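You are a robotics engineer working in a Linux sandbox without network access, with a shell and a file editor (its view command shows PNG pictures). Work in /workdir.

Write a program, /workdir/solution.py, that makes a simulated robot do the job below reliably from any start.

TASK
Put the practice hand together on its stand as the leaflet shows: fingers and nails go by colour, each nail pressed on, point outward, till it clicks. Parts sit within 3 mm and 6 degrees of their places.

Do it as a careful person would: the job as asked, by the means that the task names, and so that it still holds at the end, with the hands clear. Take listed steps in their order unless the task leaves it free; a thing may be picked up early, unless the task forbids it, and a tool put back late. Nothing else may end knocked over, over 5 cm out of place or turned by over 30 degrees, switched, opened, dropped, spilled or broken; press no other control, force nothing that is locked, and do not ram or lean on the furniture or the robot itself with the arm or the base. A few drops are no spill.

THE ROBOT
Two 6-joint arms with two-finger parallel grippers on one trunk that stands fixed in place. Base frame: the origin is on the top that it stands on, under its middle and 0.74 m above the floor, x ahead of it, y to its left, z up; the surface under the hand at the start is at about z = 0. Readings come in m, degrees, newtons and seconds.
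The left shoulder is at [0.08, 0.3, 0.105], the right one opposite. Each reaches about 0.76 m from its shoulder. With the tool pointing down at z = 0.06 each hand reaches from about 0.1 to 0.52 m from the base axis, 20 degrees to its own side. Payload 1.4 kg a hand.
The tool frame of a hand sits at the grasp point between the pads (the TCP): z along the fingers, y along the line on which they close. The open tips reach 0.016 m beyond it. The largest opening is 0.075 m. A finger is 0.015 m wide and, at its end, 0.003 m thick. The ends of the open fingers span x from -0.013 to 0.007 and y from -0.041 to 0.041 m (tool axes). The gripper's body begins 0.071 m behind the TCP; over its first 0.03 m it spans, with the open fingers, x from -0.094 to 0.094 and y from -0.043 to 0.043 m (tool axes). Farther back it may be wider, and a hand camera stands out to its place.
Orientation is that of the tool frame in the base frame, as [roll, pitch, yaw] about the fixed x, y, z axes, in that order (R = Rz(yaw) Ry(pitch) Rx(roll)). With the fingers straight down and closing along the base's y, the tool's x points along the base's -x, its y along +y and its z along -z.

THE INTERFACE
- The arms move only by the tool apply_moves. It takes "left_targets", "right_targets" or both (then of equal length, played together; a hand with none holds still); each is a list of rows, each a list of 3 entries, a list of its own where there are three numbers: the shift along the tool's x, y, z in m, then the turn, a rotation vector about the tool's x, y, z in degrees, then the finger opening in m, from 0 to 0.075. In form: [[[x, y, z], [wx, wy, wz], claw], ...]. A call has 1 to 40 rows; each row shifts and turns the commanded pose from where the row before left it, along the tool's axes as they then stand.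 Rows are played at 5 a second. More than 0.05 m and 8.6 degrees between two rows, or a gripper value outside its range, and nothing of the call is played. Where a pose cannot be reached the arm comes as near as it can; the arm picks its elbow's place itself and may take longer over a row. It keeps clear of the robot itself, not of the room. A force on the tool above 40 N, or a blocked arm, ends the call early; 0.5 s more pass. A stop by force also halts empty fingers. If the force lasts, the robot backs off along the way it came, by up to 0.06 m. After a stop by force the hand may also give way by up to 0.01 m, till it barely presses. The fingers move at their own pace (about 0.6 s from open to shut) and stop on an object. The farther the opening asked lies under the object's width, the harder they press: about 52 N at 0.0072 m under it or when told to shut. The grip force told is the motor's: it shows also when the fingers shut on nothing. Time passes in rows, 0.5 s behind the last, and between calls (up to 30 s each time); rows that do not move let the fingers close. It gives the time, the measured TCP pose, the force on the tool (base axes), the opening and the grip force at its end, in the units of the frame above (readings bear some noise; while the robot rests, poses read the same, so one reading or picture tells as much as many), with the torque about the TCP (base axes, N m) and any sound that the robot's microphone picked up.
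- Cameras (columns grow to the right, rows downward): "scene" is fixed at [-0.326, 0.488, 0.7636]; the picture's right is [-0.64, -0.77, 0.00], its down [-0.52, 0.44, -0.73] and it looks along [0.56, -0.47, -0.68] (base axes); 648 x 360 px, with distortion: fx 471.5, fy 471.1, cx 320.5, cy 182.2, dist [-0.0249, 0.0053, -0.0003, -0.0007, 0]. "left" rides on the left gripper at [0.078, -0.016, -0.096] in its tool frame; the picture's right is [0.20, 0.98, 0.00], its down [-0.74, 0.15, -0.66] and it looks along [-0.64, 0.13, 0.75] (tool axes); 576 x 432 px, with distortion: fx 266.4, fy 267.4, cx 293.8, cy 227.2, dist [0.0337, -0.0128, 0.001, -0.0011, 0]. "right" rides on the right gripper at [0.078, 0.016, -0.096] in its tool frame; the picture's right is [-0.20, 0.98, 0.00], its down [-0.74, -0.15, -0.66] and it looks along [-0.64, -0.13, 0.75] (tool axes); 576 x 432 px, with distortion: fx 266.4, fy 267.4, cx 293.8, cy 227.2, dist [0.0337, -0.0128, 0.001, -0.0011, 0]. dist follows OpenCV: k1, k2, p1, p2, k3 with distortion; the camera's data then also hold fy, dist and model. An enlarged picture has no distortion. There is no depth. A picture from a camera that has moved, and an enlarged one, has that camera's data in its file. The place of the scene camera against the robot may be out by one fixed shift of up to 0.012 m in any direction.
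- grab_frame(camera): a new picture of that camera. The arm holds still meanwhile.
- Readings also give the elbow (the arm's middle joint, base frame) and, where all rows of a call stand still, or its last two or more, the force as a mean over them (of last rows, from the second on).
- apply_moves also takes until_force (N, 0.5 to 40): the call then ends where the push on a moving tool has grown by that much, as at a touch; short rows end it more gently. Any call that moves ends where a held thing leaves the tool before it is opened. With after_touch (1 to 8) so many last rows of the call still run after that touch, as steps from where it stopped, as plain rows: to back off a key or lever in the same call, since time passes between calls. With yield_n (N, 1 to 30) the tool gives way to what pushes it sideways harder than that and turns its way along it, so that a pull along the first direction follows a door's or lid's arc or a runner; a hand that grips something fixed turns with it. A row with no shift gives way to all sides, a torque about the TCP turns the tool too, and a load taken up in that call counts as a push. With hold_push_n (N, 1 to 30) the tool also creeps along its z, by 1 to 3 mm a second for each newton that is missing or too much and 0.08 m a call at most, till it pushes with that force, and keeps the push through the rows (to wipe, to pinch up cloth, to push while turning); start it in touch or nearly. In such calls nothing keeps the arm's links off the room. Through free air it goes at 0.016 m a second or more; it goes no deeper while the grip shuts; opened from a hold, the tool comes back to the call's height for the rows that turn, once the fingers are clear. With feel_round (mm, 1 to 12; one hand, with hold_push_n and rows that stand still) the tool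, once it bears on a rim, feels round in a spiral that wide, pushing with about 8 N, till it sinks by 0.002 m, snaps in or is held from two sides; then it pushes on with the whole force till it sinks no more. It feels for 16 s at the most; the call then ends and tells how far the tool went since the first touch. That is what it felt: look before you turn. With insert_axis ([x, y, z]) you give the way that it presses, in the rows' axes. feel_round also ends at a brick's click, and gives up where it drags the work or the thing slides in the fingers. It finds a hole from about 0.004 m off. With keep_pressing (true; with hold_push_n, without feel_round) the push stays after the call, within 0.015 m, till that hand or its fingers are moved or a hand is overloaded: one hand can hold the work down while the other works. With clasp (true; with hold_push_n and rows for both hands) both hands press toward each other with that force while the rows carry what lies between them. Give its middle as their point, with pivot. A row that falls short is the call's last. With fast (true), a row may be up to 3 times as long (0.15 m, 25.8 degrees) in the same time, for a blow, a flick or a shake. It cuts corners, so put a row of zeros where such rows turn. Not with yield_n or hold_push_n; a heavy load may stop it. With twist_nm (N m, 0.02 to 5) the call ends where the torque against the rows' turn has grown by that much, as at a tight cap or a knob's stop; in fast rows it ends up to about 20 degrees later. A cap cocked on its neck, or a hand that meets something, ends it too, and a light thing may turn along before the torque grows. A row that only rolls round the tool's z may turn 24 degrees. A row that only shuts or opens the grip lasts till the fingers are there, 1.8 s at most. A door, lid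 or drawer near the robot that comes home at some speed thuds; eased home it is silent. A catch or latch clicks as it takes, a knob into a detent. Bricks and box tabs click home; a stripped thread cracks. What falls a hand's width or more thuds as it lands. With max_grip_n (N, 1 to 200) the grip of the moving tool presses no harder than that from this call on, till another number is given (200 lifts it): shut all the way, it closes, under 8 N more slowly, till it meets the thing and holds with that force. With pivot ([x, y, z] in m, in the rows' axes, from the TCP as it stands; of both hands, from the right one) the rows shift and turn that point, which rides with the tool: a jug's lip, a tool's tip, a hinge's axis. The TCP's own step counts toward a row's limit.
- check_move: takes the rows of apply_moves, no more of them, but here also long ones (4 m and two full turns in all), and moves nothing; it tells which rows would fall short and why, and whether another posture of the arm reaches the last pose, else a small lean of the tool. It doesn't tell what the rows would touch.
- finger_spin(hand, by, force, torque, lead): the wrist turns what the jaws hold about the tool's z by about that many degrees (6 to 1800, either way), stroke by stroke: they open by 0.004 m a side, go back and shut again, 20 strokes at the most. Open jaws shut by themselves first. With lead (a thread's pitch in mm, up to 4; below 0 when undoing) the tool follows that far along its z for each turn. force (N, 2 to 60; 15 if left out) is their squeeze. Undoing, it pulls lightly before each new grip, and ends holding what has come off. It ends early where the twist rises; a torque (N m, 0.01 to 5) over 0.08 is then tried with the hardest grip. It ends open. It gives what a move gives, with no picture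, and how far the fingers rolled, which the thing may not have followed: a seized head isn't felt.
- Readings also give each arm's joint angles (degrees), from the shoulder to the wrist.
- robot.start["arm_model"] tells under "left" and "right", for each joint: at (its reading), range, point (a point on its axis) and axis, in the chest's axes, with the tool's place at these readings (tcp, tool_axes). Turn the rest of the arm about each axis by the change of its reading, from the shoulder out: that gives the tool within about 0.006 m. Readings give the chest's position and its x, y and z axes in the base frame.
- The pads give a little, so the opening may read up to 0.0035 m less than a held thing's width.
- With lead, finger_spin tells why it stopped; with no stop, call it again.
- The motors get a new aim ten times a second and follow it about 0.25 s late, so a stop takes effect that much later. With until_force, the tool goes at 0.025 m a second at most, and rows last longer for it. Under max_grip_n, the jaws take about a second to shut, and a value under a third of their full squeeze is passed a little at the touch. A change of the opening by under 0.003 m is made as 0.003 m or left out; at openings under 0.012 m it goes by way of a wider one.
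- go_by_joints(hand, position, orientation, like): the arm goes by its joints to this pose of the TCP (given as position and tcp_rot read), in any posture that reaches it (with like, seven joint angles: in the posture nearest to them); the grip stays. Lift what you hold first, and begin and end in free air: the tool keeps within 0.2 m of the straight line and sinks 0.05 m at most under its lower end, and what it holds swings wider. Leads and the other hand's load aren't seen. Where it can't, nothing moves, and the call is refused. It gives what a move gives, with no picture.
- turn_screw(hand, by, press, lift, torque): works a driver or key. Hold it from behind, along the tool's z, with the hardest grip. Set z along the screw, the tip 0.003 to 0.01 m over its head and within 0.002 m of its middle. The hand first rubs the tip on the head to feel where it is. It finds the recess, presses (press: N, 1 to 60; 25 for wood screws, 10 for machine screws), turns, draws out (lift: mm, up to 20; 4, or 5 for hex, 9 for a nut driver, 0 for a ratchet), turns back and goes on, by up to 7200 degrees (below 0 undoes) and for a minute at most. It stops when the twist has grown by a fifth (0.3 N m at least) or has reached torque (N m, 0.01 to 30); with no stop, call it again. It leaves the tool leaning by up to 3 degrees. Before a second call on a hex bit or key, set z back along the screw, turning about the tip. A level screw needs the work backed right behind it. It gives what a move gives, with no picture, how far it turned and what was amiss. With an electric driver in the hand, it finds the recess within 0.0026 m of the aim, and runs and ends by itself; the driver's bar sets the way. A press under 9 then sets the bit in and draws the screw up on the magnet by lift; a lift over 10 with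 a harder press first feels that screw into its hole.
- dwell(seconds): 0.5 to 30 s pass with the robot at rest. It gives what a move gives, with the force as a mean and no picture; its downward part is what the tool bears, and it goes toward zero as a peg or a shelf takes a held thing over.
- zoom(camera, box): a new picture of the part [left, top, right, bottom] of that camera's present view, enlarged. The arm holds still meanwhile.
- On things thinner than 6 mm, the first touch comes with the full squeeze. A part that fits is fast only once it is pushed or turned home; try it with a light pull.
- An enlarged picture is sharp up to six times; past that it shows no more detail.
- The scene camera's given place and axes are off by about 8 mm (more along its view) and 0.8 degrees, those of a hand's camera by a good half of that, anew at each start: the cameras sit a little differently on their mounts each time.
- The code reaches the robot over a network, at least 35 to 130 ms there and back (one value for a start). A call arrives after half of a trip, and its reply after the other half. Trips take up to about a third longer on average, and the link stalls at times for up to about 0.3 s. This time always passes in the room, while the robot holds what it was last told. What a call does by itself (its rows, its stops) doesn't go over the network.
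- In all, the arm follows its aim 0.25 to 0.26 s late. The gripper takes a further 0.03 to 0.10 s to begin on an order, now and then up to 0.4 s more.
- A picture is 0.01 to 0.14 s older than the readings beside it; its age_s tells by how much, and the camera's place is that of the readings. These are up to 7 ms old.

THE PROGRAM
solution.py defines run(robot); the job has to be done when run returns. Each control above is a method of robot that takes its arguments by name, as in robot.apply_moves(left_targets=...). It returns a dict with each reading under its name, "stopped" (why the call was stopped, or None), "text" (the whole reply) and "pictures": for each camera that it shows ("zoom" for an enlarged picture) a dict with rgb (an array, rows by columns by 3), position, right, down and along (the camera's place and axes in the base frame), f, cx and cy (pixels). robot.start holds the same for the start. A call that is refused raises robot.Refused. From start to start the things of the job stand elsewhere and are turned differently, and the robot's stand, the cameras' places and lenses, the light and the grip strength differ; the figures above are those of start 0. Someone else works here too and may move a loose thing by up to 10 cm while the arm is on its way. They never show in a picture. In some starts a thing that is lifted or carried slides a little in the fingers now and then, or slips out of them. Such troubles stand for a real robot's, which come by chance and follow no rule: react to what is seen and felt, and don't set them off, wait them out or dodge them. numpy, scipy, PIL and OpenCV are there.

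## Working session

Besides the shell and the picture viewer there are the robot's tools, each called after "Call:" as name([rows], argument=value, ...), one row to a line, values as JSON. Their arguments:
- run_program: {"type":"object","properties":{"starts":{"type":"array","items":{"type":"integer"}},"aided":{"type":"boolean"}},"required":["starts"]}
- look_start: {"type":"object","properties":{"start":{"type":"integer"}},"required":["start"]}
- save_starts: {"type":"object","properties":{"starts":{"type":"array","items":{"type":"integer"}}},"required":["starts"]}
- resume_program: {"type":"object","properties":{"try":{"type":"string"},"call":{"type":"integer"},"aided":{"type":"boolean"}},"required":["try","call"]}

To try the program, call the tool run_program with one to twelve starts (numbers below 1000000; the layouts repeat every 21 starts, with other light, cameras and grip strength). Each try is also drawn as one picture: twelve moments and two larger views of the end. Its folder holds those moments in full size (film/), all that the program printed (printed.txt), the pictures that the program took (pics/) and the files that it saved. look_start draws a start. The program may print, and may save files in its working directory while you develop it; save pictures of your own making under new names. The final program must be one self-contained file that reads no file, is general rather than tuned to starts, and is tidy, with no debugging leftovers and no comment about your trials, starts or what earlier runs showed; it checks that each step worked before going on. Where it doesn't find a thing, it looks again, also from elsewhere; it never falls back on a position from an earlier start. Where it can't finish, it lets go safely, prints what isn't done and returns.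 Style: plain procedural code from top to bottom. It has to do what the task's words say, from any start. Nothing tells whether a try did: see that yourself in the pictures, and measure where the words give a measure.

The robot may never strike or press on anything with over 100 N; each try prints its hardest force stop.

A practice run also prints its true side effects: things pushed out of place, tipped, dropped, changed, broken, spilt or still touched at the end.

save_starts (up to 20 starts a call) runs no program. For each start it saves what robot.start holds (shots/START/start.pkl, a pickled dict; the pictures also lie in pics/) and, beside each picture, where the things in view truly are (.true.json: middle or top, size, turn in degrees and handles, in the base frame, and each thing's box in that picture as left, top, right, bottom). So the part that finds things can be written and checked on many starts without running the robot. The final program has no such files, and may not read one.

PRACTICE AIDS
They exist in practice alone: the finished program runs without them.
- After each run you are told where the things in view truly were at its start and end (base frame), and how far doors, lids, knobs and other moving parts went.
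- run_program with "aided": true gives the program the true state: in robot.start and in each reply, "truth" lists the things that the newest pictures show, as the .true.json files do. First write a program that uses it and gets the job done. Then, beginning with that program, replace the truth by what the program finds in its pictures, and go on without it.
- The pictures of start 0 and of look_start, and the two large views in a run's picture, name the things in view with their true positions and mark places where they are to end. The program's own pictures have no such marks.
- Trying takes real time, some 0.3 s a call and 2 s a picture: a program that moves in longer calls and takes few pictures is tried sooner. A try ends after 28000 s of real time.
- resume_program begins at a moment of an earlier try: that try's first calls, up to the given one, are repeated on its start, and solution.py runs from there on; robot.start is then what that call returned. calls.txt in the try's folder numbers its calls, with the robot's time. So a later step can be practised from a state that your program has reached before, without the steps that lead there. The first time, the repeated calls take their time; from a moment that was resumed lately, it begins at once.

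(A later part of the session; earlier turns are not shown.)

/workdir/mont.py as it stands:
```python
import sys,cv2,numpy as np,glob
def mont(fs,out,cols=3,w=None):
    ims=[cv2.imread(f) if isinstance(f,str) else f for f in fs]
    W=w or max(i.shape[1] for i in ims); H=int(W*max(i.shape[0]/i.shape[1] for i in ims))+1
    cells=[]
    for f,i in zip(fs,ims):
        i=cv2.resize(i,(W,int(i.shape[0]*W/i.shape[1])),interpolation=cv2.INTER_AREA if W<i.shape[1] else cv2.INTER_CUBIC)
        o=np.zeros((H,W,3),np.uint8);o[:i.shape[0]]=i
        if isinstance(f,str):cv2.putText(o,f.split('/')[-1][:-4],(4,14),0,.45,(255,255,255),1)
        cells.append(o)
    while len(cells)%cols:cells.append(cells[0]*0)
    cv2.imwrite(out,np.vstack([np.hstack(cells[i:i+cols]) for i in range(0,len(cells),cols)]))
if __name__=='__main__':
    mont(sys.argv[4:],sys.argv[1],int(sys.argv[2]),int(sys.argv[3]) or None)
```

View /workdir/v/b.png

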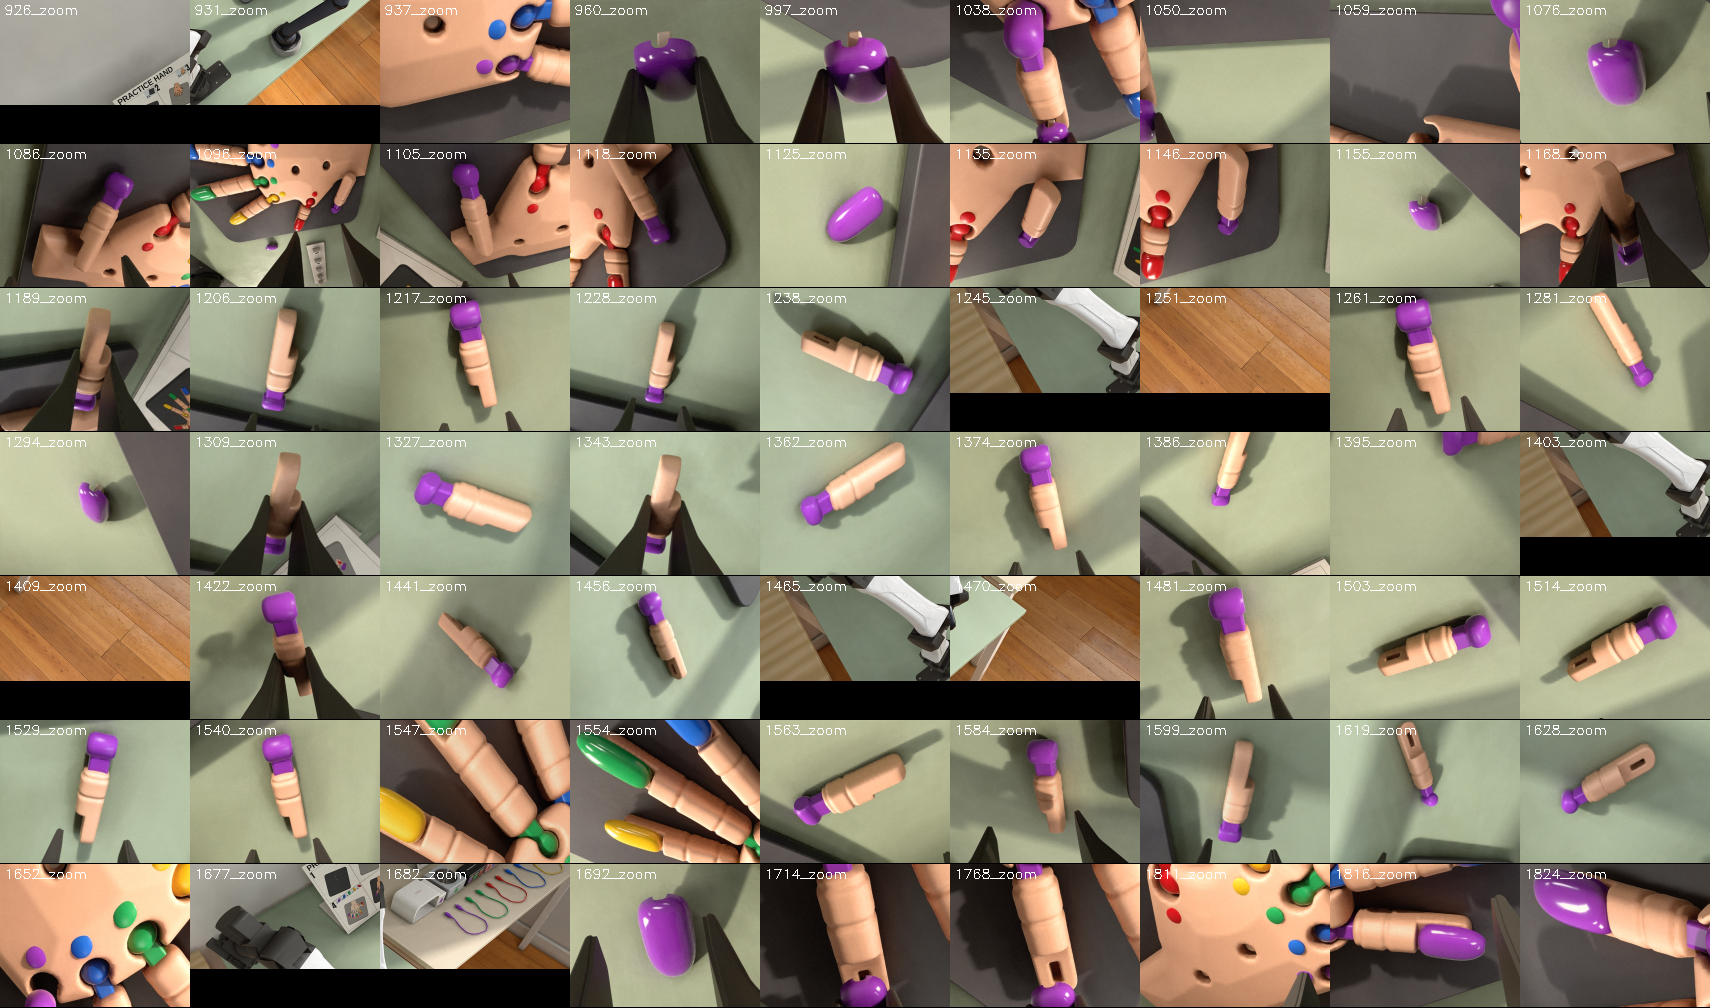

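View /workdir/v/a.png

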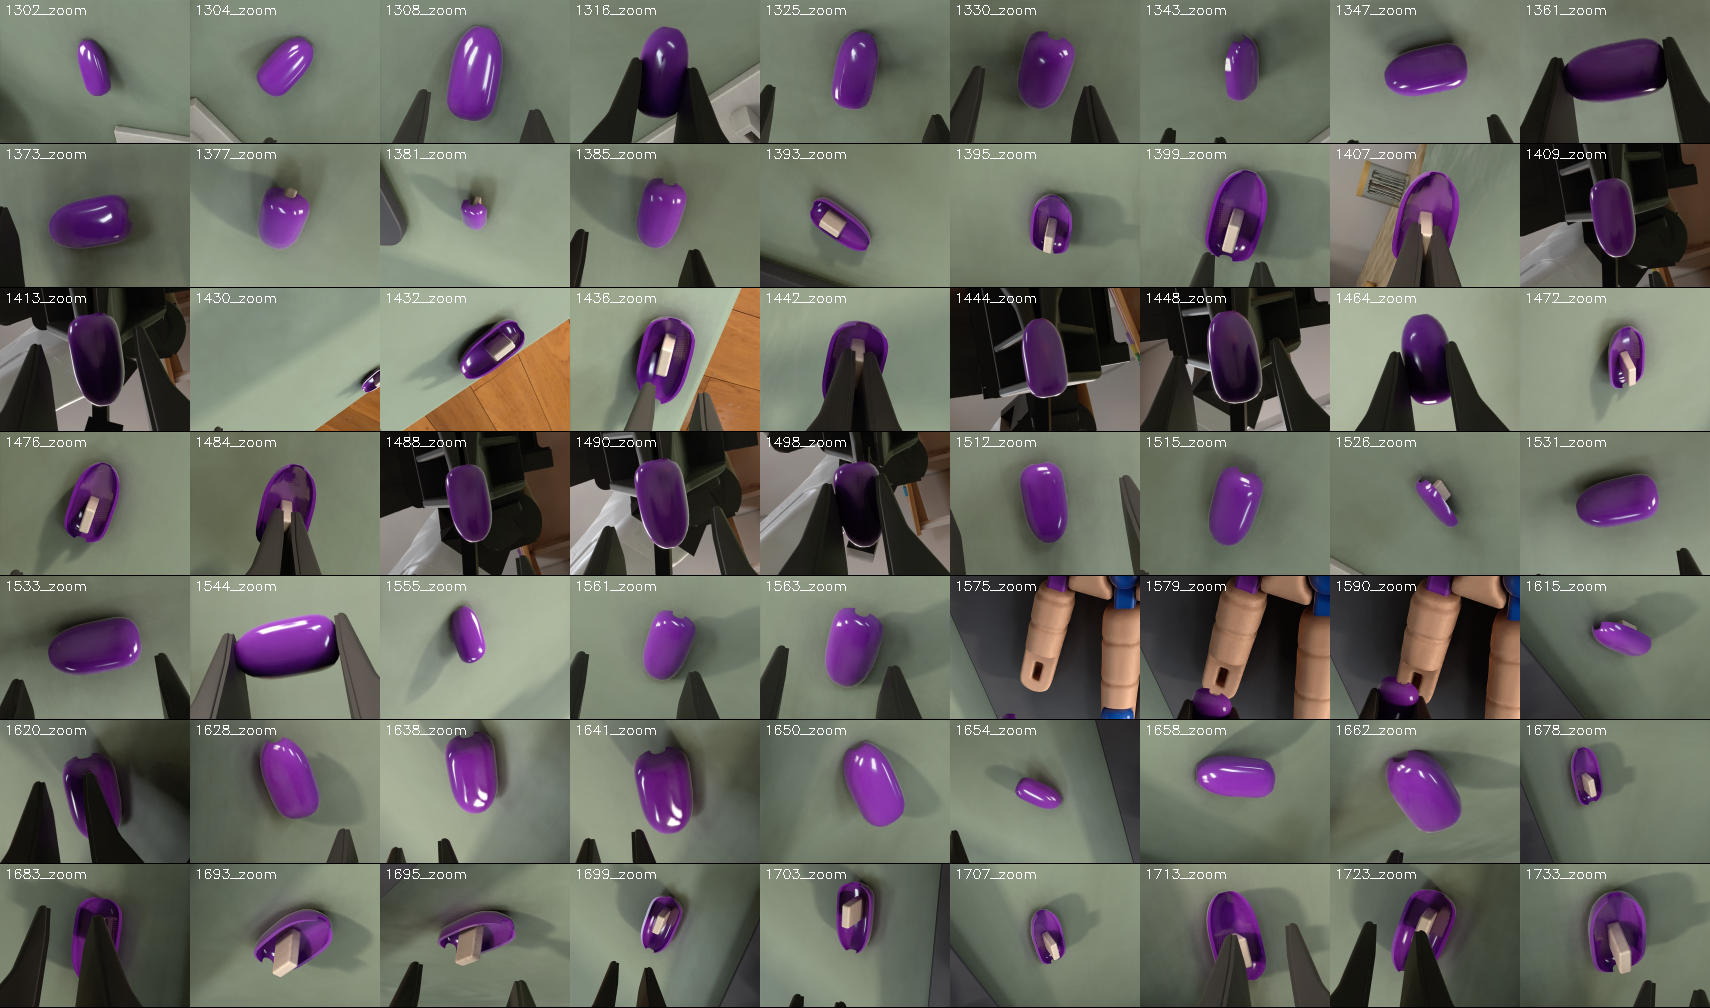

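```bash
cd /workdir && P=runs/075_start586/pics; python3 mont.py v/a.png 5 340 $P/{331,336,338,346,349,351,356,358,368,372,374,378,380,388,390}_zoom.png; cat src/20_shapes.py | sed -n 1,222p
```

```text
# ---------------------------------------------------------------- shapes
# Sizes in this section are in mm. A shape has solids, for sight lines and clearance; marks, which
# are convex outlines that show in a picture as a step of a known tone; and probes, which are groups
# of points at which a sort of surface has to show (1) or must not show (-1).

COLOURS = ("red", "yellow", "green", "blue", "purple")
TONES = {"red": (2, -1, -1), "yellow": (1, 1, -2), "green": (-3, 2, 1), "blue": (-1, 0, 1),
         "purple": (1, -2, 1), "skin": (3, -1, -2), "dark": (-1, -1, -1), "bright": (1, 1, 1)}

PLATE_TOP = 12
PIN_TOP = 29
HOLDER_TOP = 5
POST_TOP = 20
PIN_MIDDLE = (8.5, -40.0)
HOLES = (-19.1, 19.1)
PALM_TOP = 21.1
WRIST_WIDTH = 47.9
DOTS = {"red": (-33.14, -1.46, 20.35), "yellow": (-26.42, 42.51, 20.1), "green": (-8.06, 47.89, 21.9),
        "blue": (10.03, 45.22, 21.9), "purple": (26.14, 35.76, 20.65)}
SOCKETS = {"red": (-45.2, 4.97, 62.2), "yellow": (-31.77, 55.55, 22.2), "green": (-9.13, 61.6, 4.5),
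           "blue": (13.03, 58.64, -12.8), "purple": (33.43, 47.48, -32.0)}
PALM_PINCHES = ((0, -62, 0, 45), (-21.4, 62.5, 13, 14), (2.3, 64, -4, 14), (24.7, 56.5, -22, 14),
                (-40.5, 53, 12, 5), (40.3, 45, -18, 4), (-50, -0.5, 52, 5), (-43.5, 14.5, 62, 6))
SOCKET_RADIUS = 6.9
SOCKET_MOUTH = 9.6
SLOT_PLACES = {"red": 46.0, "yellow": 66.1, "green": 75.3, "blue": 68.25, "purple": 52.0}
FINGER_WIDTHS = {"red": 17.8, "yellow": 17.3, "green": 17.3, "blue": 17.15, "purple": 16.4}
BED_TOP = 9.15
NAIL_TOP = 6.3
TAB_MIDDLE = -3.5
TAB_DEPTH = 5.8
TAB_WIDTH = 3
# The leaflet's panels: the middle of each, and its half sides.
PANELS = np.array([[(-134.3, 191.3), (41.6, -8.4), (13.1, 38.8)], [(-0.4, 188.1), (39, -7.7), (12.4, 36.4)],
                   [(133.7, 191), (42.3, -8.3), (12.8, 39.1)], [(-134.4, 58.8), (41.9, -8.3), (12.9, 38.9)],
                   [(-0.3, 71.1), (47.8, -9.2), (15.2, 45.3)], [(134, 64.5), (44.4, 0), (0, 52.3)]])


def mark(corners, sort, count, noise=0.1, keep=None):
    return Record(corners=np.asarray(corners, float) * MM, sort=sort, tone=unit(np.array(TONES[sort], float)),
                  count=count, noise=noise * MM, keep=keep)


def border(half_x, half_y, z, shares=(-0.85, -0.3, 0.3, 0.85)):
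    """Points along the sides of a level rectangle."""
    shares = np.array(shares)
    return np.vstack([box(half_x * shares, (-half_y, half_y), (z,)), box((-half_x, half_x), half_y * shares, (z,))])


def shape(solids, marks, probes=()):
    parts = [np.asarray(part, float) * MM for part in solids]
    corners = np.vstack(parts)
    size = length(np.ptp(corners, axis=0))
    filled = np.vstack([start + share * (part - start) for part in parts for start in part[::max(len(part) // 6, 1)]
                        for share in (0.25, 0.5, 0.75, 1)])
    filled = filled[np.argsort(filled[:, Z], kind="stable")]
    spaced = np.unique(np.round(filled / (size / 9)), axis=0, return_index=True)[1]
    probes = [Record(sort=sort, sign=sign, points=np.asarray(points, float) * MM) for sort, sign, points in probes]
    return Record(solids=[solid(part) for part in solids], parts=parts, marks=marks, probes=probes,
                  corners=corners[ConvexHull(corners).vertices], points=filled[spaced])


def middle_of(body):
    return (body.shape.corners.min(0) + body.shape.corners.max(0)) / 2


def radius_of(body):
    return length(body.shape.corners - middle_of(body)).max()


def stand_shape():
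    rim = np.vstack([ring(x, y, 0, 20) for x in (-87.5, 87.5) for y in (-106.5, 106.5)])
    plate = prism(rim, 0, PLATE_TOP - 0.5)
    x, y = PIN_MIDDLE
    pins = [box((x - 3.5, x + 3.5), (y + at - 3.5, y + at + 3.5), (PLATE_TOP, PIN_TOP - 2)) for at in HOLES]
    heads = [np.vstack([ring(x, y + at, PIN_TOP, 2.6), ring(x, y + at, PIN_TOP - 1.5, 4)]) for at in HOLES]
    return shape([plate] + pins, [mark(plate, "dark", 200, 0.6)] + [mark(head, "bright", 16, 0.3) for head in heads],
                 [("dark", 1, np.vstack([border(99, 118, PLATE_TOP), border(80, 100, PLATE_TOP)])),
                  ("dark", -1, np.vstack([border(118, 137, 6), border(135, 155, 6)]))])


def holder_shape():
    plate = box((-110, 110), (-22, 22), (0, HOLDER_TOP))
    places = [(x, TAB_MIDDLE, 0) for x in range(-92, 93, 46)]
    posts = [box((-4.5, 4.5), (-7.5, 7.5), (HOLDER_TOP, POST_TOP)) + place for place in places]
    slots = [mark(box((-1.95, 1.95), (-4.75, 4.75), (POST_TOP,)) + place, "dark", 10, 0.5) for place in places]
    return shape([plate] + posts, [mark(plate, "bright", 80, 0.6)] + slots,
                 [("bright", 1, border(104, 16, HOLDER_TOP)), ("table", 1, np.vstack([border(117, 29, 2), border(126, 38, 2)]))])


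def leaflet_shape():
    """A card that leans back on a foot, with its print toward -y."""
    card = [(x, y, z) for x in (-210, 210) for y, z in ((-96.5, 0), (96.5, 0), (54.5, 261.5), (58, 265))]

    def printed(panels, points):
        flat = (np.c_[np.ones(len(points)), points[:, :2]] @ PANELS[list(panels)]).reshape(-1, 2)
        return carry(shift(0, -96.5) @ spin(X, 60 * DEG), np.pad(flat, ((0, 0), (0, 1))))

    return shape([card], [mark(printed([k], border(1, 1, 0)), "dark", 24, 1.5) for k in range(6)],
                 [("dark", 1, printed((0, 4, 5), border(0.85, 0.85, 0, (-0.9, 0.9)))),
                  ("dark", -1, printed(range(6), border(1.2, 1.15, 0, (-0.6, 0.6))))])


def trunk_shape():
    """The robot's post, which leans back from its foot, and the foot and plate of each arm."""
    post = [prism(ring(0, 0, 0, 60), 0, 80), np.vstack([ring(10, 0, 0, 40), ring(-215, 0, 900, 35)])]
    feet = [prism(ring(60, y, 0, 45), 0, 110) for y in (-300, 300)]
    plates = [box((20, 100), (y - 102, y + 102), (0, 20)) for y in (-300, 300)]
    return shape(post + feet + plates, [])


def palm_shape(width=WRIST_WIDTH):
    """The palm is soft: it is as much narrower as its wrist is squeezed."""
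    wrist = box((-22.3, 22.3), (-74.5, -30), (0, 18))
    back = prism([(23, -33), (34, -21), (42, 50), (32, 57), (18, 65), (9, 68), (-5, 69), (-15, 68), (-30, 64), (-41, 59),
                  (-44, 46), (-42, 22), (-23, -33)], 0, 18)
    heel = prism([(-23, -33), (-56, 0), (-56, 5), (-51, 15), (-42, 20), (0, 0)], 0, 18)
    squeeze = (min(width / WRIST_WIDTH, 1), 1, 1)
    dots = [mark(ring(*DOTS[colour], 4.06) * squeeze, colour, 16) for colour in COLOURS]
    holes = [mark(ring(0, y, PALM_TOP, 4.5) * squeeze, "dark", 16, 0.2) for y in HOLES]
    inside = np.vstack([box((-14, 14), (-66, -45, -20), (18,)), box((-22, -8, 10, 24), (2, 28), (20,))])
    outside = prism([(0, -88), (-36, -68), (36, -68), (-38, -45), (38, -45), (-58, -18), (50, -15), (54, 15), (56, 45),
                     (-58, 38), (-45, 74), (0, 83), (38, 72)], 9, 9)
    return shape([part * squeeze for part in (wrist, back, heel)], dots + holes,
                 [("skin", 1, inside), ("skin", -1, outside), ("skin", -1, list(DOTS.values()))])


def finger_section(y, width, top, insets):
    levels = (0, 0.08, 0.25, 0.5, 0.7, 0.85, 0.95, 1)
    return [(side * (width / 2 - inset), y, level * top) for level, inset in zip(levels, insets) for side in (-1, 1)]


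def finger_shape(colour, nail_pose=None):
    """The origin lies under the ball's middle, with y toward the tip. A nail that has clicked on is part of it."""
    slot = SLOT_PLACES[colour]
    levels = ((0, 5.2), (2, 5.75), (5, 6.1), (8, 6.25), (10, 6.35), (12, 6.2), (14, 5.4), (15.3, 3.6), (16, 0.5))
    ball = np.vstack([ring(0, 0, z, radius, 24) for z, radius in levels])
    neck = box((-4.1, 4.1), (4, 16), (0, 12))
    rounded, flat = (2.2, 1, 0.2, 0, 0.33, 1.3, 2.95, 4.85), (1.8, 1.15, 0.4, 0, 0, 0, 0.13, 2.05)
    body = finger_section(16, FINGER_WIDTHS[colour], 15.35, rounded) + finger_section(slot - 10.5, 16.9, 15.35, rounded)
    nose = ((-10.5, 16.05), (3, 16.1), (7, 15.05), (9.5, 12.5), (11.1, 5.65))
    tip = [corner for y, width in nose for corner in finger_section(slot + y, width, BED_TOP, flat)]
    solids = [ball, neck, body, tip]
    marks = [mark(ball, colour, 32, 0.15, lambda at: at[:, Y] < 3.5 * MM),
             mark(body, "skin", 40, 0.25, lambda at: np.abs(at[:, Y] / MM - (slot + 5.5) / 2) < (slot - 30) / 2),
             mark(tip, "skin", 40, 0.15, lambda at: at[:, Y] > (slot - 9) * MM)]
    coloured, skin = [ring(0, 0, 8, 3, 5), (0, 9, 6)], [box((-4, 4), np.linspace(22, slot - 12, 3), (8,))]
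    beside = [box((-17, 17), np.linspace(18, slot + 5, 4), (7,)), box((-4, 4), (-12, slot + 21), (6,))]
    if nail_pose is None:
        marks.append(mark(box((-1.95, 1.95), (slot - 4.75, slot + 4.75), (BED_TOP - 0.3,)), "dark", 28))
        skin.append(box((-5, 5), (slot + 5,), (6,)))
    else:
        solids.append(carry(nail_pose, nail_shell(9, 7) * MM) / MM)
        marks.append(mark(carry(nail_pose, nail_shell(19, 13) * MM) / MM, colour, 72, 0.2))
        coloured.append(box((-3, 3), (slot, slot + 8), (12,)))
    return shape(solids, marks, [(colour, 1, np.vstack(coloured)), ("skin", 1, np.vstack(skin)), ("skin", -1, np.vstack(beside))])


def nail_shell(steps, arcs):
    """Points on a nail's shell. The origin is the middle of its rim, with y toward the point."""
    stations = (0, 0.04, 0.12, 0.3, 0.55, 0.75, 0.9, 1)
    half_widths = (2.32, 5.04, 6.94, 7.65, 7.67, 7.01, 5.47, 2.65)
    heights = (2.7, 4.91, 5.96, 6.37, 6.06, 5.73, 4.97, 2.97)
    along = (1 - np.cos(np.linspace(0, np.pi, steps)))[:, None] / 2
    around = np.linspace(-np.pi / 2, np.pi / 2, arcs)
    x = PchipInterpolator(stations, half_widths)(along) * np.sin(around)
    z = PchipInterpolator(stations, heights)(along) * np.abs(np.cos(around)) ** 0.65
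    return np.stack(np.broadcast_arrays(x, 27.7 * (along - 0.5), z), -1).reshape(-1, 3)


def nail_shape(colour):
    tab = box((-TAB_WIDTH / 2, TAB_WIDTH / 2), (TAB_MIDDLE - 4.2, TAB_MIDDLE + 4.2), (-TAB_DEPTH, 2))
    return shape([nail_shell(9, 7), tab], [mark(nail_shell(19, 13), colour, 72, 0.12)],
                 [(colour, 1, np.vstack([ring(0, 0, 3, 1, 10) * (size, 2.1 * size, 1) for size in (2.5, 5)])),
                  (colour, -1, np.vstack([ring(0, 0, 3, 1, 12) * (size, size + 6.5, 1) for size in (11, 16)]))])


def seat_on_stand():
    return shift(PIN_MIDDLE[X] * MM, PIN_MIDDLE[Y] * MM, PLATE_TOP * MM)


def seat_on_palm(colour):
    x, y, angle = SOCKETS[colour]
    return shift(x * MM, y * MM) @ spin(Z, angle * DEG)


def seat_on_finger(colour):
    return shift(0, (SLOT_PLACES[colour] - TAB_MIDDLE) * MM, BED_TOP * MM)


# A jaw's outline in the tool frame, as x, distance from its inner face, and z: down the outer
# edge on the camera's side, round the tip, and back up the slanted edge.
JAW_OUTLINE = np.array([(7.77, 15.38, -34), (7.48, 10.52, -22), (7.24, 7.13, -13.25), (6.93, 5.52, -3),
                        (7.07, 2.33, 13.96), (6, 0, 14.47), (-5.2, -0.19, 13.74), (-26.9, 0.54, -11),
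                        (-48.35, 2.11, -35)])
JAW_SLICES = ((14.3, -5, 2.3), (-3, -20, 5.5), (-13, -29, 7.2), (-34, -48, 15.4), (-71, -80, 24))
JAW_FRONT = 7.2
TIP = np.array([0, 0, 15.5]) * MM
WIDE_OPEN = 0.075
HOUSING = box((-94, 6), (-43, 43), (-130, -71))
GRIPPER_POINTS = np.vstack([box(np.linspace(-94, 6, 7), np.linspace(-45, 45, 7), (-71,)),
                            box((-94, -69, -44, -19, 6), (-45, -22, 0, 22, 45), (-105,)),
                            box((30, 55), (-20, 0, 20), (-110,)), box((68, 91), (-34, -17, 0, 17, 34), (-82,)),
                            box((108,), (-34, -17, 0, 17, 34), (-101, -115)), box((112,), (-17, 17), (-140,))]) * MM


def jaw_solids(opening):
    """The gripper's housing, and each jaw as a stack of wedges."""
    return [solid(HOUSING)] + [solid([(x, side * (opening / 2 / MM + y), z) for z, back, thick in pair
                                      for x in (back, JAW_FRONT) for y in (0, thick)])
                               for side in (-1, 1) for pair in zip(JAW_SLICES, JAW_SLICES[1:])]


def jaw_points(opening):
    """Points round both jaws, closest together at their ends."""
    depths, backs, thicknesses = np.array(JAW_SLICES[::-1], float).T
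    levels = ((TIP[Z] / MM, 4), (11.5, 2), (7, 3), (2, 2), (-4, 3), (-12, 2), (-22, 3), (-34, 2), (-52, 3))
    jaw = np.array([(x, y, z) for z, count in levels for x in np.linspace(np.interp(z, depths, backs), JAW_FRONT, count)
                    for y in (0, np.interp(z, depths, thicknesses))]) * MM + np.multiply.outer(opening, [(0, 0.5, 0)])
    return np.concatenate([jaw, jaw * (1, -1, 1)], -2)
```

View /workdir/v/a.png

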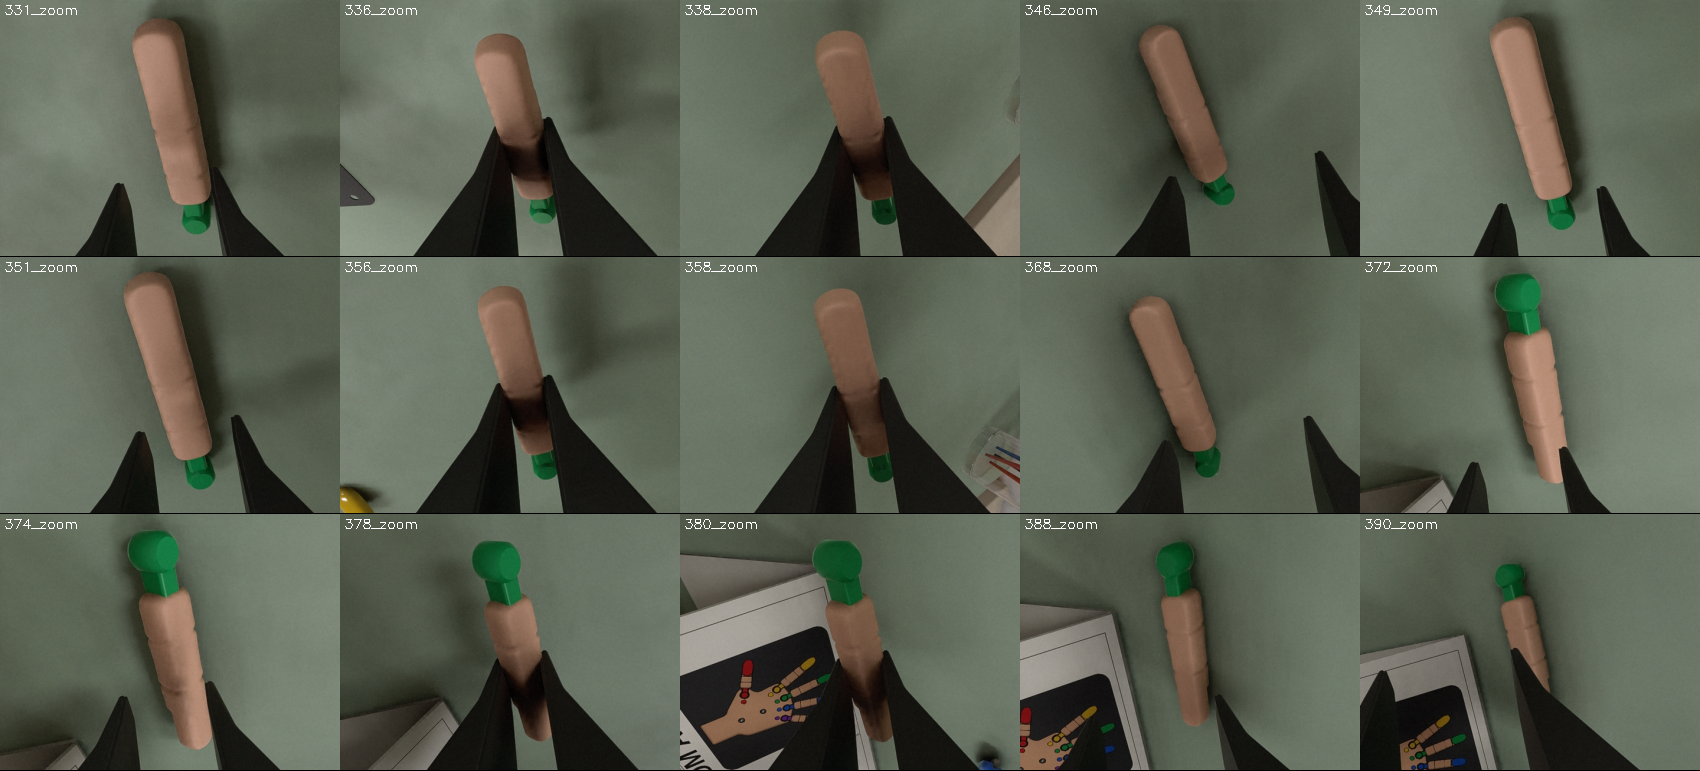

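```bash
cd /workdir; sed -n '/^def travel_gaps/,$p' src/70_room.py; cat sol_roll.py; sed -n 1,60p src/74_spotting.py | grep -n "def " ; sed -n '/^def likeness/,$p' src/74_spotting.py
```

```text
def travel_gaps(job, room, arm, q):
    """How far an arm at read joint angles (n x 6) stays from things and from the other arm (2 x n)."""
    other = other_arm(job, arm)
    apart = gap_to_arm(arm, q, arm_balls(other, other.q)[0])
    cargo = None if arm.load is None else carry(arm.load.pose, arm.load.shape.points)
    return np.minimum(apart, clearance(room, arm, q, max(arm.opening, arm.grip), cargo, True))


def plan_travel(job, arm, goal):
    """Read joint angles to sweep through, so as to reach a goal without touching anything; or None."""
    room, ends = survey_room(job), np.array([arm.q, goal])
    end_tips, end_gaps = links(arm.base, ends)[-1][:, :3, 3], travel_gaps(job, room, arm, ends)

    def open_way(start, end):
        """The gap may shrink toward the two ends of the whole way, as far as it is small there."""
        q = np.linspace(start, end, int(np.abs(end - start).max() / (1.5 * DEG)) + 3)
        away = length(links(arm.base, q)[-1][:, None, :3, 3] - end_tips)
        gaps = np.array([np.where(away < 0.08, end_gaps[0], np.maximum(end_gaps[0], 0)),
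                         np.where((away < 0.08) & (end_gaps[1] < end_gaps[0]), -1, end_gaps[1])])
        needed = np.minimum((gaps + 0.15 * away).min(-1) - 2 * MM, TRAVEL_GAP)
        return bool((travel_gaps(job, room, arm, q) > needed).all())

    say('END GAP', arm.side, end_gaps[0] * 1000) if end_gaps[0].min() < -0.004 else None
    if open_way(*ends):
        return [goal]
    count = 2000
    swings, postures = job.random.choice([0, 0, 0.25, 0.5, 0.75, 1, 1], (2, count, 1))
    stops = arm.q + np.hstack([swings] + 5 * [postures]) * (goal - arm.q)
    stops += job.random.uniform(0, 1, (count, 1)) ** 3 * (0, 1, 1, 1, 0, 0) * (PERCH - stops)
    stops += job.random.normal(0, 12 * DEG, (count, 6)) * job.random.uniform(0, 1.5, (count, 1))
    stops = stops[(joint_room(stops) > 0) & (travel_gaps(job, room, arm, stops)[0] > TRAVEL_GAP)]
    trees = [[[end]] for end in ends]
    for stop in stops[np.argsort(effort(stops - arm.q) + effort(stops - goal))[:700]]:
        joins = []
        for tree in trees:
            nearest = sorted(tree[1:], key=lambda way: effort(way[-1] - stop))[:2]
            joins.append(next((way for way in tree[:1] + nearest if open_way(way[-1], stop)), None))
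            tree += [joins[-1] + [stop]] if joins[-1] else []
        if all(joins):
            return joins[0][1:] + [stop] + joins[1][::-1]
    return None


def effort(turns):
    return length(turns * (1, 1.5, 1, 0.6, 0.5, 0.3))


def pass_through(job, arm, stops):
    if arm.adrift:
        renew_aim(job, arm)
    follow(job, arm, np.vstack([sweep(arm, start, end) for start, end in zip([arm.q] + stops, stops)]))


def travel(job, arm, goal):
    """Go to read joint angles through free air."""
    stops = plan_travel(job, arm, goal)
    if stops is None:
        raise Setback(f"the {arm.side} arm finds no free way")
    pass_through(job, arm, stops)


def parking(job, arm):
    """Drawn up, and turned a little outward from the other arm's work unless a wall may stand there."""
    outward = PERCH + (np.sign(arm.foot[Y]) * 25 * DEG, 0, 0, 0, 0, 0)
    free = job.leaflet.pose is not None and (inverse(job.leaflet.pose) @ links(arm.base, outward)[-1])[Y, 3] < -0.05
    return outward if free else PERCH


def park(job, arm):
    if arm.load is None and np.abs(arm.q - parking(job, arm)).max() > 3 * DEG:
        travel(job, arm, parking(job, arm))


def take_vantage(job, arm, points, distance, used=(), steepness=50 * DEG):
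    """Go to where an arm's camera sees points from about a distance and from none of the used directions."""
    count, middle, room = 5000, points.mean(0), survey_room(job)
    turns, tilts, leans, across, up, away = job.random.uniform(
        (-np.pi, -1.2, -1.1, -0.4, -0.6, 0.8), (np.pi, 0.6, 1.1, 0.4, -0.25, 1.6), (count, 6)).T
    axes = spin(Z, turns) @ DOWN @ spin(Y, tilts) @ spin(X, leans)
    sights = unit(np.c_[across, up, np.ones(count)]) * (away * distance)[:, None]
    tools = shift(*(middle - carry(axes @ arm.camera.pose, sights[:, None])[:, 0]).T) @ axes
    q = readings_for(arm, tools)
    usable = joint_room(q) > 0
    usable[usable] = travel_gaps(job, room, arm, q[usable])[1] > 0.03
    q, away, eyes = q[usable], away[usable], (tools[usable] @ arm.camera.pose)[:, :3, 3]
    directions = unit(eyes - middle)
    costs = 0.3 * effort(q - arm.q) + 2 * np.abs(away - 1) + 2 * np.abs(np.arcsin(directions[:, Z]) - steepness)
    costs += sum(3 * np.exp(-(length(directions - direction) / 0.6) ** 2) for direction in used)
    for k in np.argsort(costs)[:30]:
        stops = in_sight(job, eyes[k], middle + [(0, 0, 0.03)], [arm.jaws]).all() and plan_travel(job, arm, q[k])
        if stops:
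            pass_through(job, arm, stops)
            return directions[k]
    return None
import sys; sys.path.insert(0,'/workdir')
import hx,traceback
from hx import *
def spoil(job,body,target):
    if not body.seen:find(job,body)
    if body.pose[Z,Z]<np.cos((abs(target)-25)*DEG) and not body.hand:return True
    plan=plan_for(job,body)
    if not body.hand:take_up(job,plan,body)
    arm=body.hand;grasp=inverse(body.pose)
    spots,costs=ways_down(plan,body)
    rolls=np.arctan2(-spots[:,Z,X],spots[:,Z,Z])/DEG
    costs=np.abs(np.abs(rolls)-target)/5+strain(plan.room,arm,body,spots@grasp,JOINT_RESERVE/2)+2*length(spots[:,:3,3]-place_of(body)[:3,3])
    say('SPOIL',euler(spots[costs.argmin()]))
    put_down(job,arm,spots[costs.argmin()]);body.seen=False
    return False
def mend(job,body):
    if not body.seen and not body.hand:find(job,body)
    say('MEND',body.name,euler(place_of(body)),tr(body))
    if not body.hand and body.pose[Z,Z]>.9:return True
    move(job,body);return False
def run(robot):
    try:
        job=startup(robot)
        persist(job,lambda job,b:find(job,b) or True,job.palm,2)
        for body,target in zip(job.fingers[1:4],(90,170,90)):
            job.part=body
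            persist(job,lambda j,b:spoil(j,b,target),body,4);say('SPOILT',tr(body))
            say('RESULT',persist(job,mend,body,6),tr(body));checkpoint(job)
    except Exception:hx.say('EXC',traceback.format_exc()[-1200:])
    hx.dump();hx.say('END calls',hx.H.calls,'cpu',hx.time.process_time())
11:def rays_of(view, pixels):
17:def on_level(eye, rays, heights):
22:def hidden_by_arms(job, view, step=8):
33:def balance_camera(view, pixels):
42:def signs_in(job, view):
58:def rub_out(view, signs, body, pose):
def likeness(view, signs, probes, poses):
    """How well a view bears out some groups of probes at each of many poses, from -1 to 1."""
    before_camera = (inverse(view.pose) @ poses).astype(np.float32)
    groups = [group.sign * sample(signs[group.sort], project(view, carry(before_camera, group.points))) for group in probes]
    scores = [group.mean(-1) / np.maximum((group != 0).mean(-1), 0.7) for group in groups]
    return 0.7 * np.mean(scores, 0) + 0.3 * np.min(scores, 0)


def spot(job, view, signs, body, tilt=0.0):
    """The pose of a body that a view bears out best, and how well. It may be tilted by some degrees."""
    probes, size = body.shape.probes, radius_of(body)
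    _, blobs, stats, _ = cv2.connectedComponentsWithStats((signs[probes[0].sort] > 0.5).astype(np.uint8))
    if not blobs.any():
        return None, 0.0
    count, chances = int(4e5 * size), np.maximum(stats[blobs[blobs > 0], cv2.CC_STAT_AREA], 100) ** -0.8
    pixels = job.random.choice(np.argwhere(blobs)[:, ::-1], count, p=chances / chances.sum())
    poses = spin(Z, job.random.uniform(-np.pi, np.pi, count)) @ rests_of(body)[0]
    points = carry(poses, job.random.choice(probes[0].points, (count, 1)))[:, 0]
    poses[:, :3, 3] += on_level(view.pose[:3, 3], rays_of(view, pixels), points[:, Z]) - points
    poses = poses[job.table[cells_of(poses[:, :3, 3], FINE)]]
    if not len(poses):
        return None, 0.0
    for share in np.geomspace(1, 0.15, 7):
        scores = likeness(view, signs, probes[:2] if share > 0.6 else probes, poses)
        kept = poses[np.argsort(-scores)[:int(40 * share)]]
        steps = job.random.normal(0, share, (30 * len(kept), 6)) * (size / 8, size / 8, 0, tilt * DEG, tilt * DEG, 0.15)
        poses = np.vstack([kept, nudged(np.repeat(kept, 30, 0), steps)])
    scores = likeness(view, signs, probes, poses)
    return poses[scores.argmax()], scores.max()


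def hull_map(points, margin):
    """Which fine cells lie within a margin of the convex hull of points."""
    inside = np.zeros(map_points(FINE).shape[:2], np.uint8)
    cv2.fillConvexPoly(inside, cv2.convexHull(np.stack(cells_of(points, FINE)[::-1], -1)), 1)
    return cv2.distanceTransform(1 - inside, cv2.DIST_L2, 5) * FINE <= margin


def map_table(job, view, signs):
    """Widen the table, as far as it is known, by the green that a view shows from not too flat an angle."""
    points = map_points(FINE)
    green = (sample(signs["table"], pixels_of(view, points)) > 0.9) & (unit(view.pose[:3, 3] - points)[..., Z] > 0.4)
    green &= np.min([length(points - arm.foot) for arm in job.arms], 0) < 0.9
    green = cv2.morphologyEx(green.astype(np.uint8), cv2.MORPH_OPEN, disc(8)[1], borderValue=0) > 0
    job.table = hull_map(points[green | job.table], 0)
    job.table[[0, -1]] = job.table[:, [0, -1]] = False


def map_free_space(job, found=None):
    """Once the leaflet is found, nothing else that is tall is taken to stand among the parts or close round them.

    Behind the leaflet there may be a wall.
    """
    if found is not None and found is not job.leaflet:
        job.ground.append(corners_of(found))
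    feet = np.array([arm.foot for arm in job.arms])
    job.known, job.walled = hull_map(feet, 0.12), False
    if job.ground and job.leaflet.pose is not None:
        job.known = hull_map(np.vstack(job.ground), 0.2) | hull_map(np.vstack(job.ground + [feet]), 0.12)
        hands = [links(arm.base, PERCH)[-1][:3, 3] for arm in job.arms]
        in_use = np.vstack(job.ground + hands + [feet, carry(job.leaflet.pose, [(-0.12, 0, 0), (0.12, 0, 0)])])
        job.walled = (carry(inverse(job.leaflet.pose), map_points(FINE))[..., Y] > 0) & ~hull_map(in_use, 0.115)
```

```bash
cd /workdir && ls runs/075_start589/film; python3 mont.py v/a.png 2 640 $(ls runs/075_start589/film/* | sed -n 4,5p); sed -n '/^def sweep/,/^def glide/p' src/60_moving.py; sed -n '/^def send/,/^def sweep/p' src/60_moving.py | head -70; sed -n 42,72p src/74_spotting.py; sed -n '/^def observe/,/^def close_up/p' src/50_seeing.py
```

```text
00_0s.png
01_42s.png
02_87s.png
03_157s.png
04_233s.png
05_331s.png
06_477s.png
07_665s.png
08_874s.png
09_1080s.png
10_1277s.png
11_1487s.png
def sweep(arm, start, end):
    """Joint angles on the way from start to end, eased at both ends and close enough together to be rows."""
    tools = links(arm.base, np.linspace(start, end, 21))[-1]
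    steps = step_between(tools[:-1], tools[1:])
    count = int(20 * max(length(steps[:, :3]).max() / 0.03, length(steps[:, 3:]).max() / (6 * DEG))) + 1
    shares = np.r_[0.4, np.arange(1, count), count - 0.4, count] / count
    return start + shares[:, None] * (end - start)


def point_slopes(arm, spot, q=None):
    """How a spot of the tool moves with each joint (3 x 6), where the arm is or at joint angles q."""
    q = arm.q if q is None else q
    places = carry(links(arm.base, q + np.vstack([np.zeros(6), 1e-6 * np.eye(6)]))[-1], [spot])[:, 0]
    return (places[1:] - places[0]).T / 1e-6


def spot_at(arm, spot):
    return carry(tool_pose(arm), [spot])[0]


def home_in(job, arm, spot, target, tolerance, drop=0.0):
    """Bring a spot of the tool to where the shoulder alone would lower it by drop onto a target.

    The wrist and the shoulder are moved first, since they take the finest steps. A miss that lasts is an obstacle.
    """
    lead, miss = arm.lead, np.zeros(3)
    for attempt in range(8):
        slopes, before = point_slopes(arm, spot), miss
        miss = target - spot_at(arm, spot) + drop * slopes[:, 1] / slopes[Z, 1]
        if attempt > 2 and length(miss) > 5 * MM and (attempt > 5 or before @ unit(miss) > 3 * MM):
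            arm.lead = lead
            say('INWAY', miss * 1000, 'at', euler(tool_pose(arm)), 'q', arm.q / DEG, 'aim', (arm.aim - arm.q) / DEG)
            raise Setback(f"something is in the way of the {arm.side} hand")
        say(' home', attempt, miss * 1000, (arm.aim - arm.q) / DEG) if length(miss) > 3 * MM else None
        shares = (slopes * (0.005, 0.3, 0.005, 1, 1, 0)).T
        turns = shares @ np.linalg.solve(slopes @ shares, miss)
        shifts = np.abs(turns) * length(slopes.T) / tolerance / (1, 6 if drop else 1, 1, 1, 1, 1)
        if shifts.max() < 1:
            return
        follow(job, arm, [arm.q + np.clip(turns, -2 * DEG, 2 * DEG) * (shifts > 0.7)])


def sink(job, arm, depth):
    """Lower the tool by the shoulder alone, which leaves the wrist as it was set. What it meets stops it gently."""
    level, downward = spot_at(arm, TIP)[Z] - depth, -np.eye(6)[1] / point_slopes(arm, TIP)[Z, 1]
    follow(job, arm, np.linspace(arm.q, arm.q + depth * downward, 5)[1:], free=False)
    for _ in range(2):
        short = spot_at(arm, TIP)[Z] - level
        if short > 0.7 * MM:
            send(job, arm, [arm.aim + min(short, 4 * MM) * downward] * 2)


def push(job, arm, tools, spot, force):
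    """Lead the tool through poses while a spot of it pushes with a force in N, given in the base's axes."""
    send(job, arm, path_through(arm, tools) + arm.lead + force @ point_slopes(arm, spot) / STIFFNESS)


def press(job, arm, spot, forces, way=0.012):
    """Push straight down with growing forces until the part clicks, then ease off.

    It also ends where the spot skids aside, or sinks beyond the way it has to go, by more than the arm's give
    makes it seem to.
    """
    start = tool_pose(arm)

    def bear(force):
        push(job, arm, [raised(start, spot_at(arm, spot)[Z] - carry(start, [spot])[0, Z])] * 2, spot, -force * UP)
        return spot_at(arm, spot) - carry(start, [spot])[0]

    for force in forces:
        moved = bear(force)
        say(' force', force, moved * 1000)
        if -moved[Z] > way + 0.27 * force * MM or length(moved[:2]) > (3.5 + 0.3 * force) * MM or job.part.clicked:
            break
    bear(0.4 * force)
    bear(0)


def set_opening(job, arm, opening, force=200):
    """Open or shut the jaws where they are, and wait for them."""
    arm.grip = opening
    send(job, arm, np.tile(arm.q + arm.lead, (2 if force > 60 else 7 if force > 8 else 20, 1)), max_grip_n=force)
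def send(job, arm, aims, **options):
    """Play joint aims in one call, and see that it ran to its end with the load still in the jaws."""
    reply = listen(job, job.robot.apply_moves(**{arm.side + "_targets": rows_for(arm, aims)}, **options))
    stopped, fell_short = reply["stopped"], "out of reach" in reply["text"]
    note_reading(job, arm, reply, [] if stopped or fell_short else aims[:-1])
    arm.aim = arm.q if stopped else aims[-1]
    for each in job.arms:
        each.adrift |= bool(stopped)
    if fell_short and not stopped:
        renew_aim(job, arm)
    if arm.load is not None and ("left the tool" in str(stopped) or arm.opening < arm.width / 2 - 2 * MM):
        body = arm.load
        detach(job, arm, np.zeros(6))
        raise Setback(f"the {body.name} slipped out of the jaws")
    if stopped or fell_short:
        raise Setback(f"the {arm.side} arm stopped short")


def band_of(arm, q):
    """How far friction holds each joint from its aim. The shoulder's grows as the arm stretches out."""
    reach = length((links(arm.base, q)[2][..., :3, 3] - arm.foot)[..., :2])
    return arm.band * np.maximum(reach[..., None] / 0.32, 0.5) ** np.array([0, 1, 0, 0, 0, 0])


def lead_of(arm, q):
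    """How far the aims have to lead the joints, with the weight of the load."""
    if arm.load is None:
        return arm.lead
    return arm.lead + HANDLING[arm.load.kind].weight * point_slopes(arm, arm.load.pose[:3, 3], q)[Z] / STIFFNESS


def learn_friction(arm, turned, ways):
    """Fit the band in which friction holds each joint to where the joint has come to rest."""
    ways = np.where(ways != 0, ways, np.sign(turned) * (np.abs(turned) > 0.1 * DEG))
    lag, band = arm.aim - arm.q - lead_of(arm, arm.q), band_of(arm, arm.q)
    beyond = lag - np.where(ways != 0, ways * band, np.clip(lag, -band, band))
    gain = 0.6 if np.abs(turned).max() < 10 * DEG else 0.3
    arm.lead = np.clip(arm.lead + np.where(ways != 0, gain, 1) * np.clip(beyond, -0.6 * DEG, 0.6 * DEG), -2 * DEG, 2 * DEG)
    arm.band = np.clip(arm.band + 0.15 * ways * beyond * (gain > 0.5), 0.7 * FRICTION_BAND, 1.5 * FRICTION_BAND)


def follow(job, arm, path, free=True):
    """Move through read joint angles, a row for each."""
    aims, ways, before, start = [], np.zeros(6), arm.q, arm.q
    for q in path:
        moving = np.abs(q - before) > 0.02 * DEG
        ways, before = np.where(moving, np.sign(q - before), ways), np.where(moving, q, before)
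        aims.append(q + lead_of(arm, q) + ways * band_of(arm, q))
    for first in range(0, len(aims), 30):
        send(job, arm, aims[first:first + 30])
    if free:
        miss = step_between(*links(arm.base, np.array([path[-1], arm.q]))[-1])
        H.misses.append(np.r_[np.abs(arm.q - start).max(), miss, arm.lead, arm.band, start, path[-1], arm.aim, arm.q, H.t])
        if length(miss[:3]) > 0.02 or length(miss[3:]) > 4 * DEG:
            say('DESYNC', arm.side, mmdeg(miss), 'at', arm.q / DEG)
            renew_aim(job, arm)
            raise Setback(f"the {arm.side} arm was held up")
        learn_friction(arm, arm.q - start, ways)


def line_between(start, end, pace):
    """Poses along a straight line from after its start to its end, at most pace metres apart."""
    step = step_between(start, end)
    count = int(max(1, np.ceil(length(step[:3]) / pace), np.ceil(length(step[3:]) / (5 * DEG))))
    return nudged(start, np.linspace(0, 1, count + 1)[1:, None] * step)


def path_through(arm, tools):
    path = readings_for(arm, np.array(tools))
    if joint_room(path).min() < -JOINT_RESERVE:
def signs_in(job, view):
    """For each sort of surface a picture that is 1 where it shows, -1 where it does not, and 0 where that is open."""
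    shows = ~hidden_by_arms(job, view)
    balance_camera(view, view.image[::5, ::5][shows[::5, ::5]])
    hue, saturation, value = cv2.split(cv2.cvtColor(view.image * view.camera.gains, cv2.COLOR_RGB2HSV))
    value /= view.camera.brightness
    sorts = {sort: (np.abs((hue - middle + 180) % 360 - 180) < off) & (saturation > least) & (saturation <= most) & (value > 0.25)
             for sort, (middle, off, least, most) in HUES.items()}
    sorts["dark"] = (value < 0.4) | (value < 0.68) & ~sorts["table"] & (saturation < 0.35)
    sorts["bright"] = (value > 0.8) & (saturation < 0.2) & ~sorts["table"]
    signs = {sort: cv2.GaussianBlur((2 * mask.astype(np.float32) - 1) * shows, (0, 0), 1) for sort, mask in sorts.items()}
    for sign in signs.values():
        sign[[0, -1]] = sign[:, [0, -1]] = 0
    return signs


def rub_out(view, signs, body, pose):
    """Take the leaflet, or a part's coloured marks, out of the signs, so that nothing else is taken for them."""
    patches = [(part.corners, [part.sort]) for part in body.shape.marks if part.sort in COLOURS]
    for corners, sorts in [(body.shape.corners, signs)] if body.kind == "leaflet" else patches:
        seen = carry(inverse(view.pose) @ pose, corners)
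        if seen[:, Z].min() > 0.02:
            hull = cv2.convexHull(project(view, seen).astype(np.int32))
            for sort in sorts:
                cv2.fillConvexPoly(signs[sort], hull, 0)
                cv2.polylines(signs[sort], [hull], True, 0, int(6 * MM * view.focal / seen[:, Z].mean()) + 1)


def likeness(view, signs, probes, poses):
    """How well a view bears out some groups of probes at each of many poses, from -1 to 1."""
    before_camera = (inverse(view.pose) @ poses).astype(np.float32)
def observe(job, view, body, least_match=0.55):
    """Look for a body in a view where it is expected; if it is there, learn from it."""
    view.pose = place_of(view.camera)
    expected, _, prior = sighting(job, view.camera, body)
    fit = fit_outline(job, view, body, expected, prior)
    if fit is None or fit.match < least_match or fit.surprise > 10 * fit.match:
        return False
    if fit.surprise > 4:
        loosen(job, body, (fit.surprise - 4) * (spread(1, 1, 1, 1, 1, 1) if body.hand else spread(1.5, 1.5, 0, 0, 0, 0.7)))
    learn(job, view.camera, body, fit.seen, tempered(fit))
    view.pose = place_of(view.camera)
    return True


def corners_of(body):
    return carry(place_of(body), body.shape.corners)


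def doubt_of(job, camera, body):
    """How far off a body may be from where a camera expects it, in m."""
    return np.sqrt(np.trace(sighting(job, camera, body)[2][:2, :2]))


def marks_in_view(job, camera, body):
    view = Record(**{**vars(camera), "pose": place_of(camera)})
    return outline(job, view, body, inverse(view.pose) @ place_of(body))


def close_up(job, camera, body):
```

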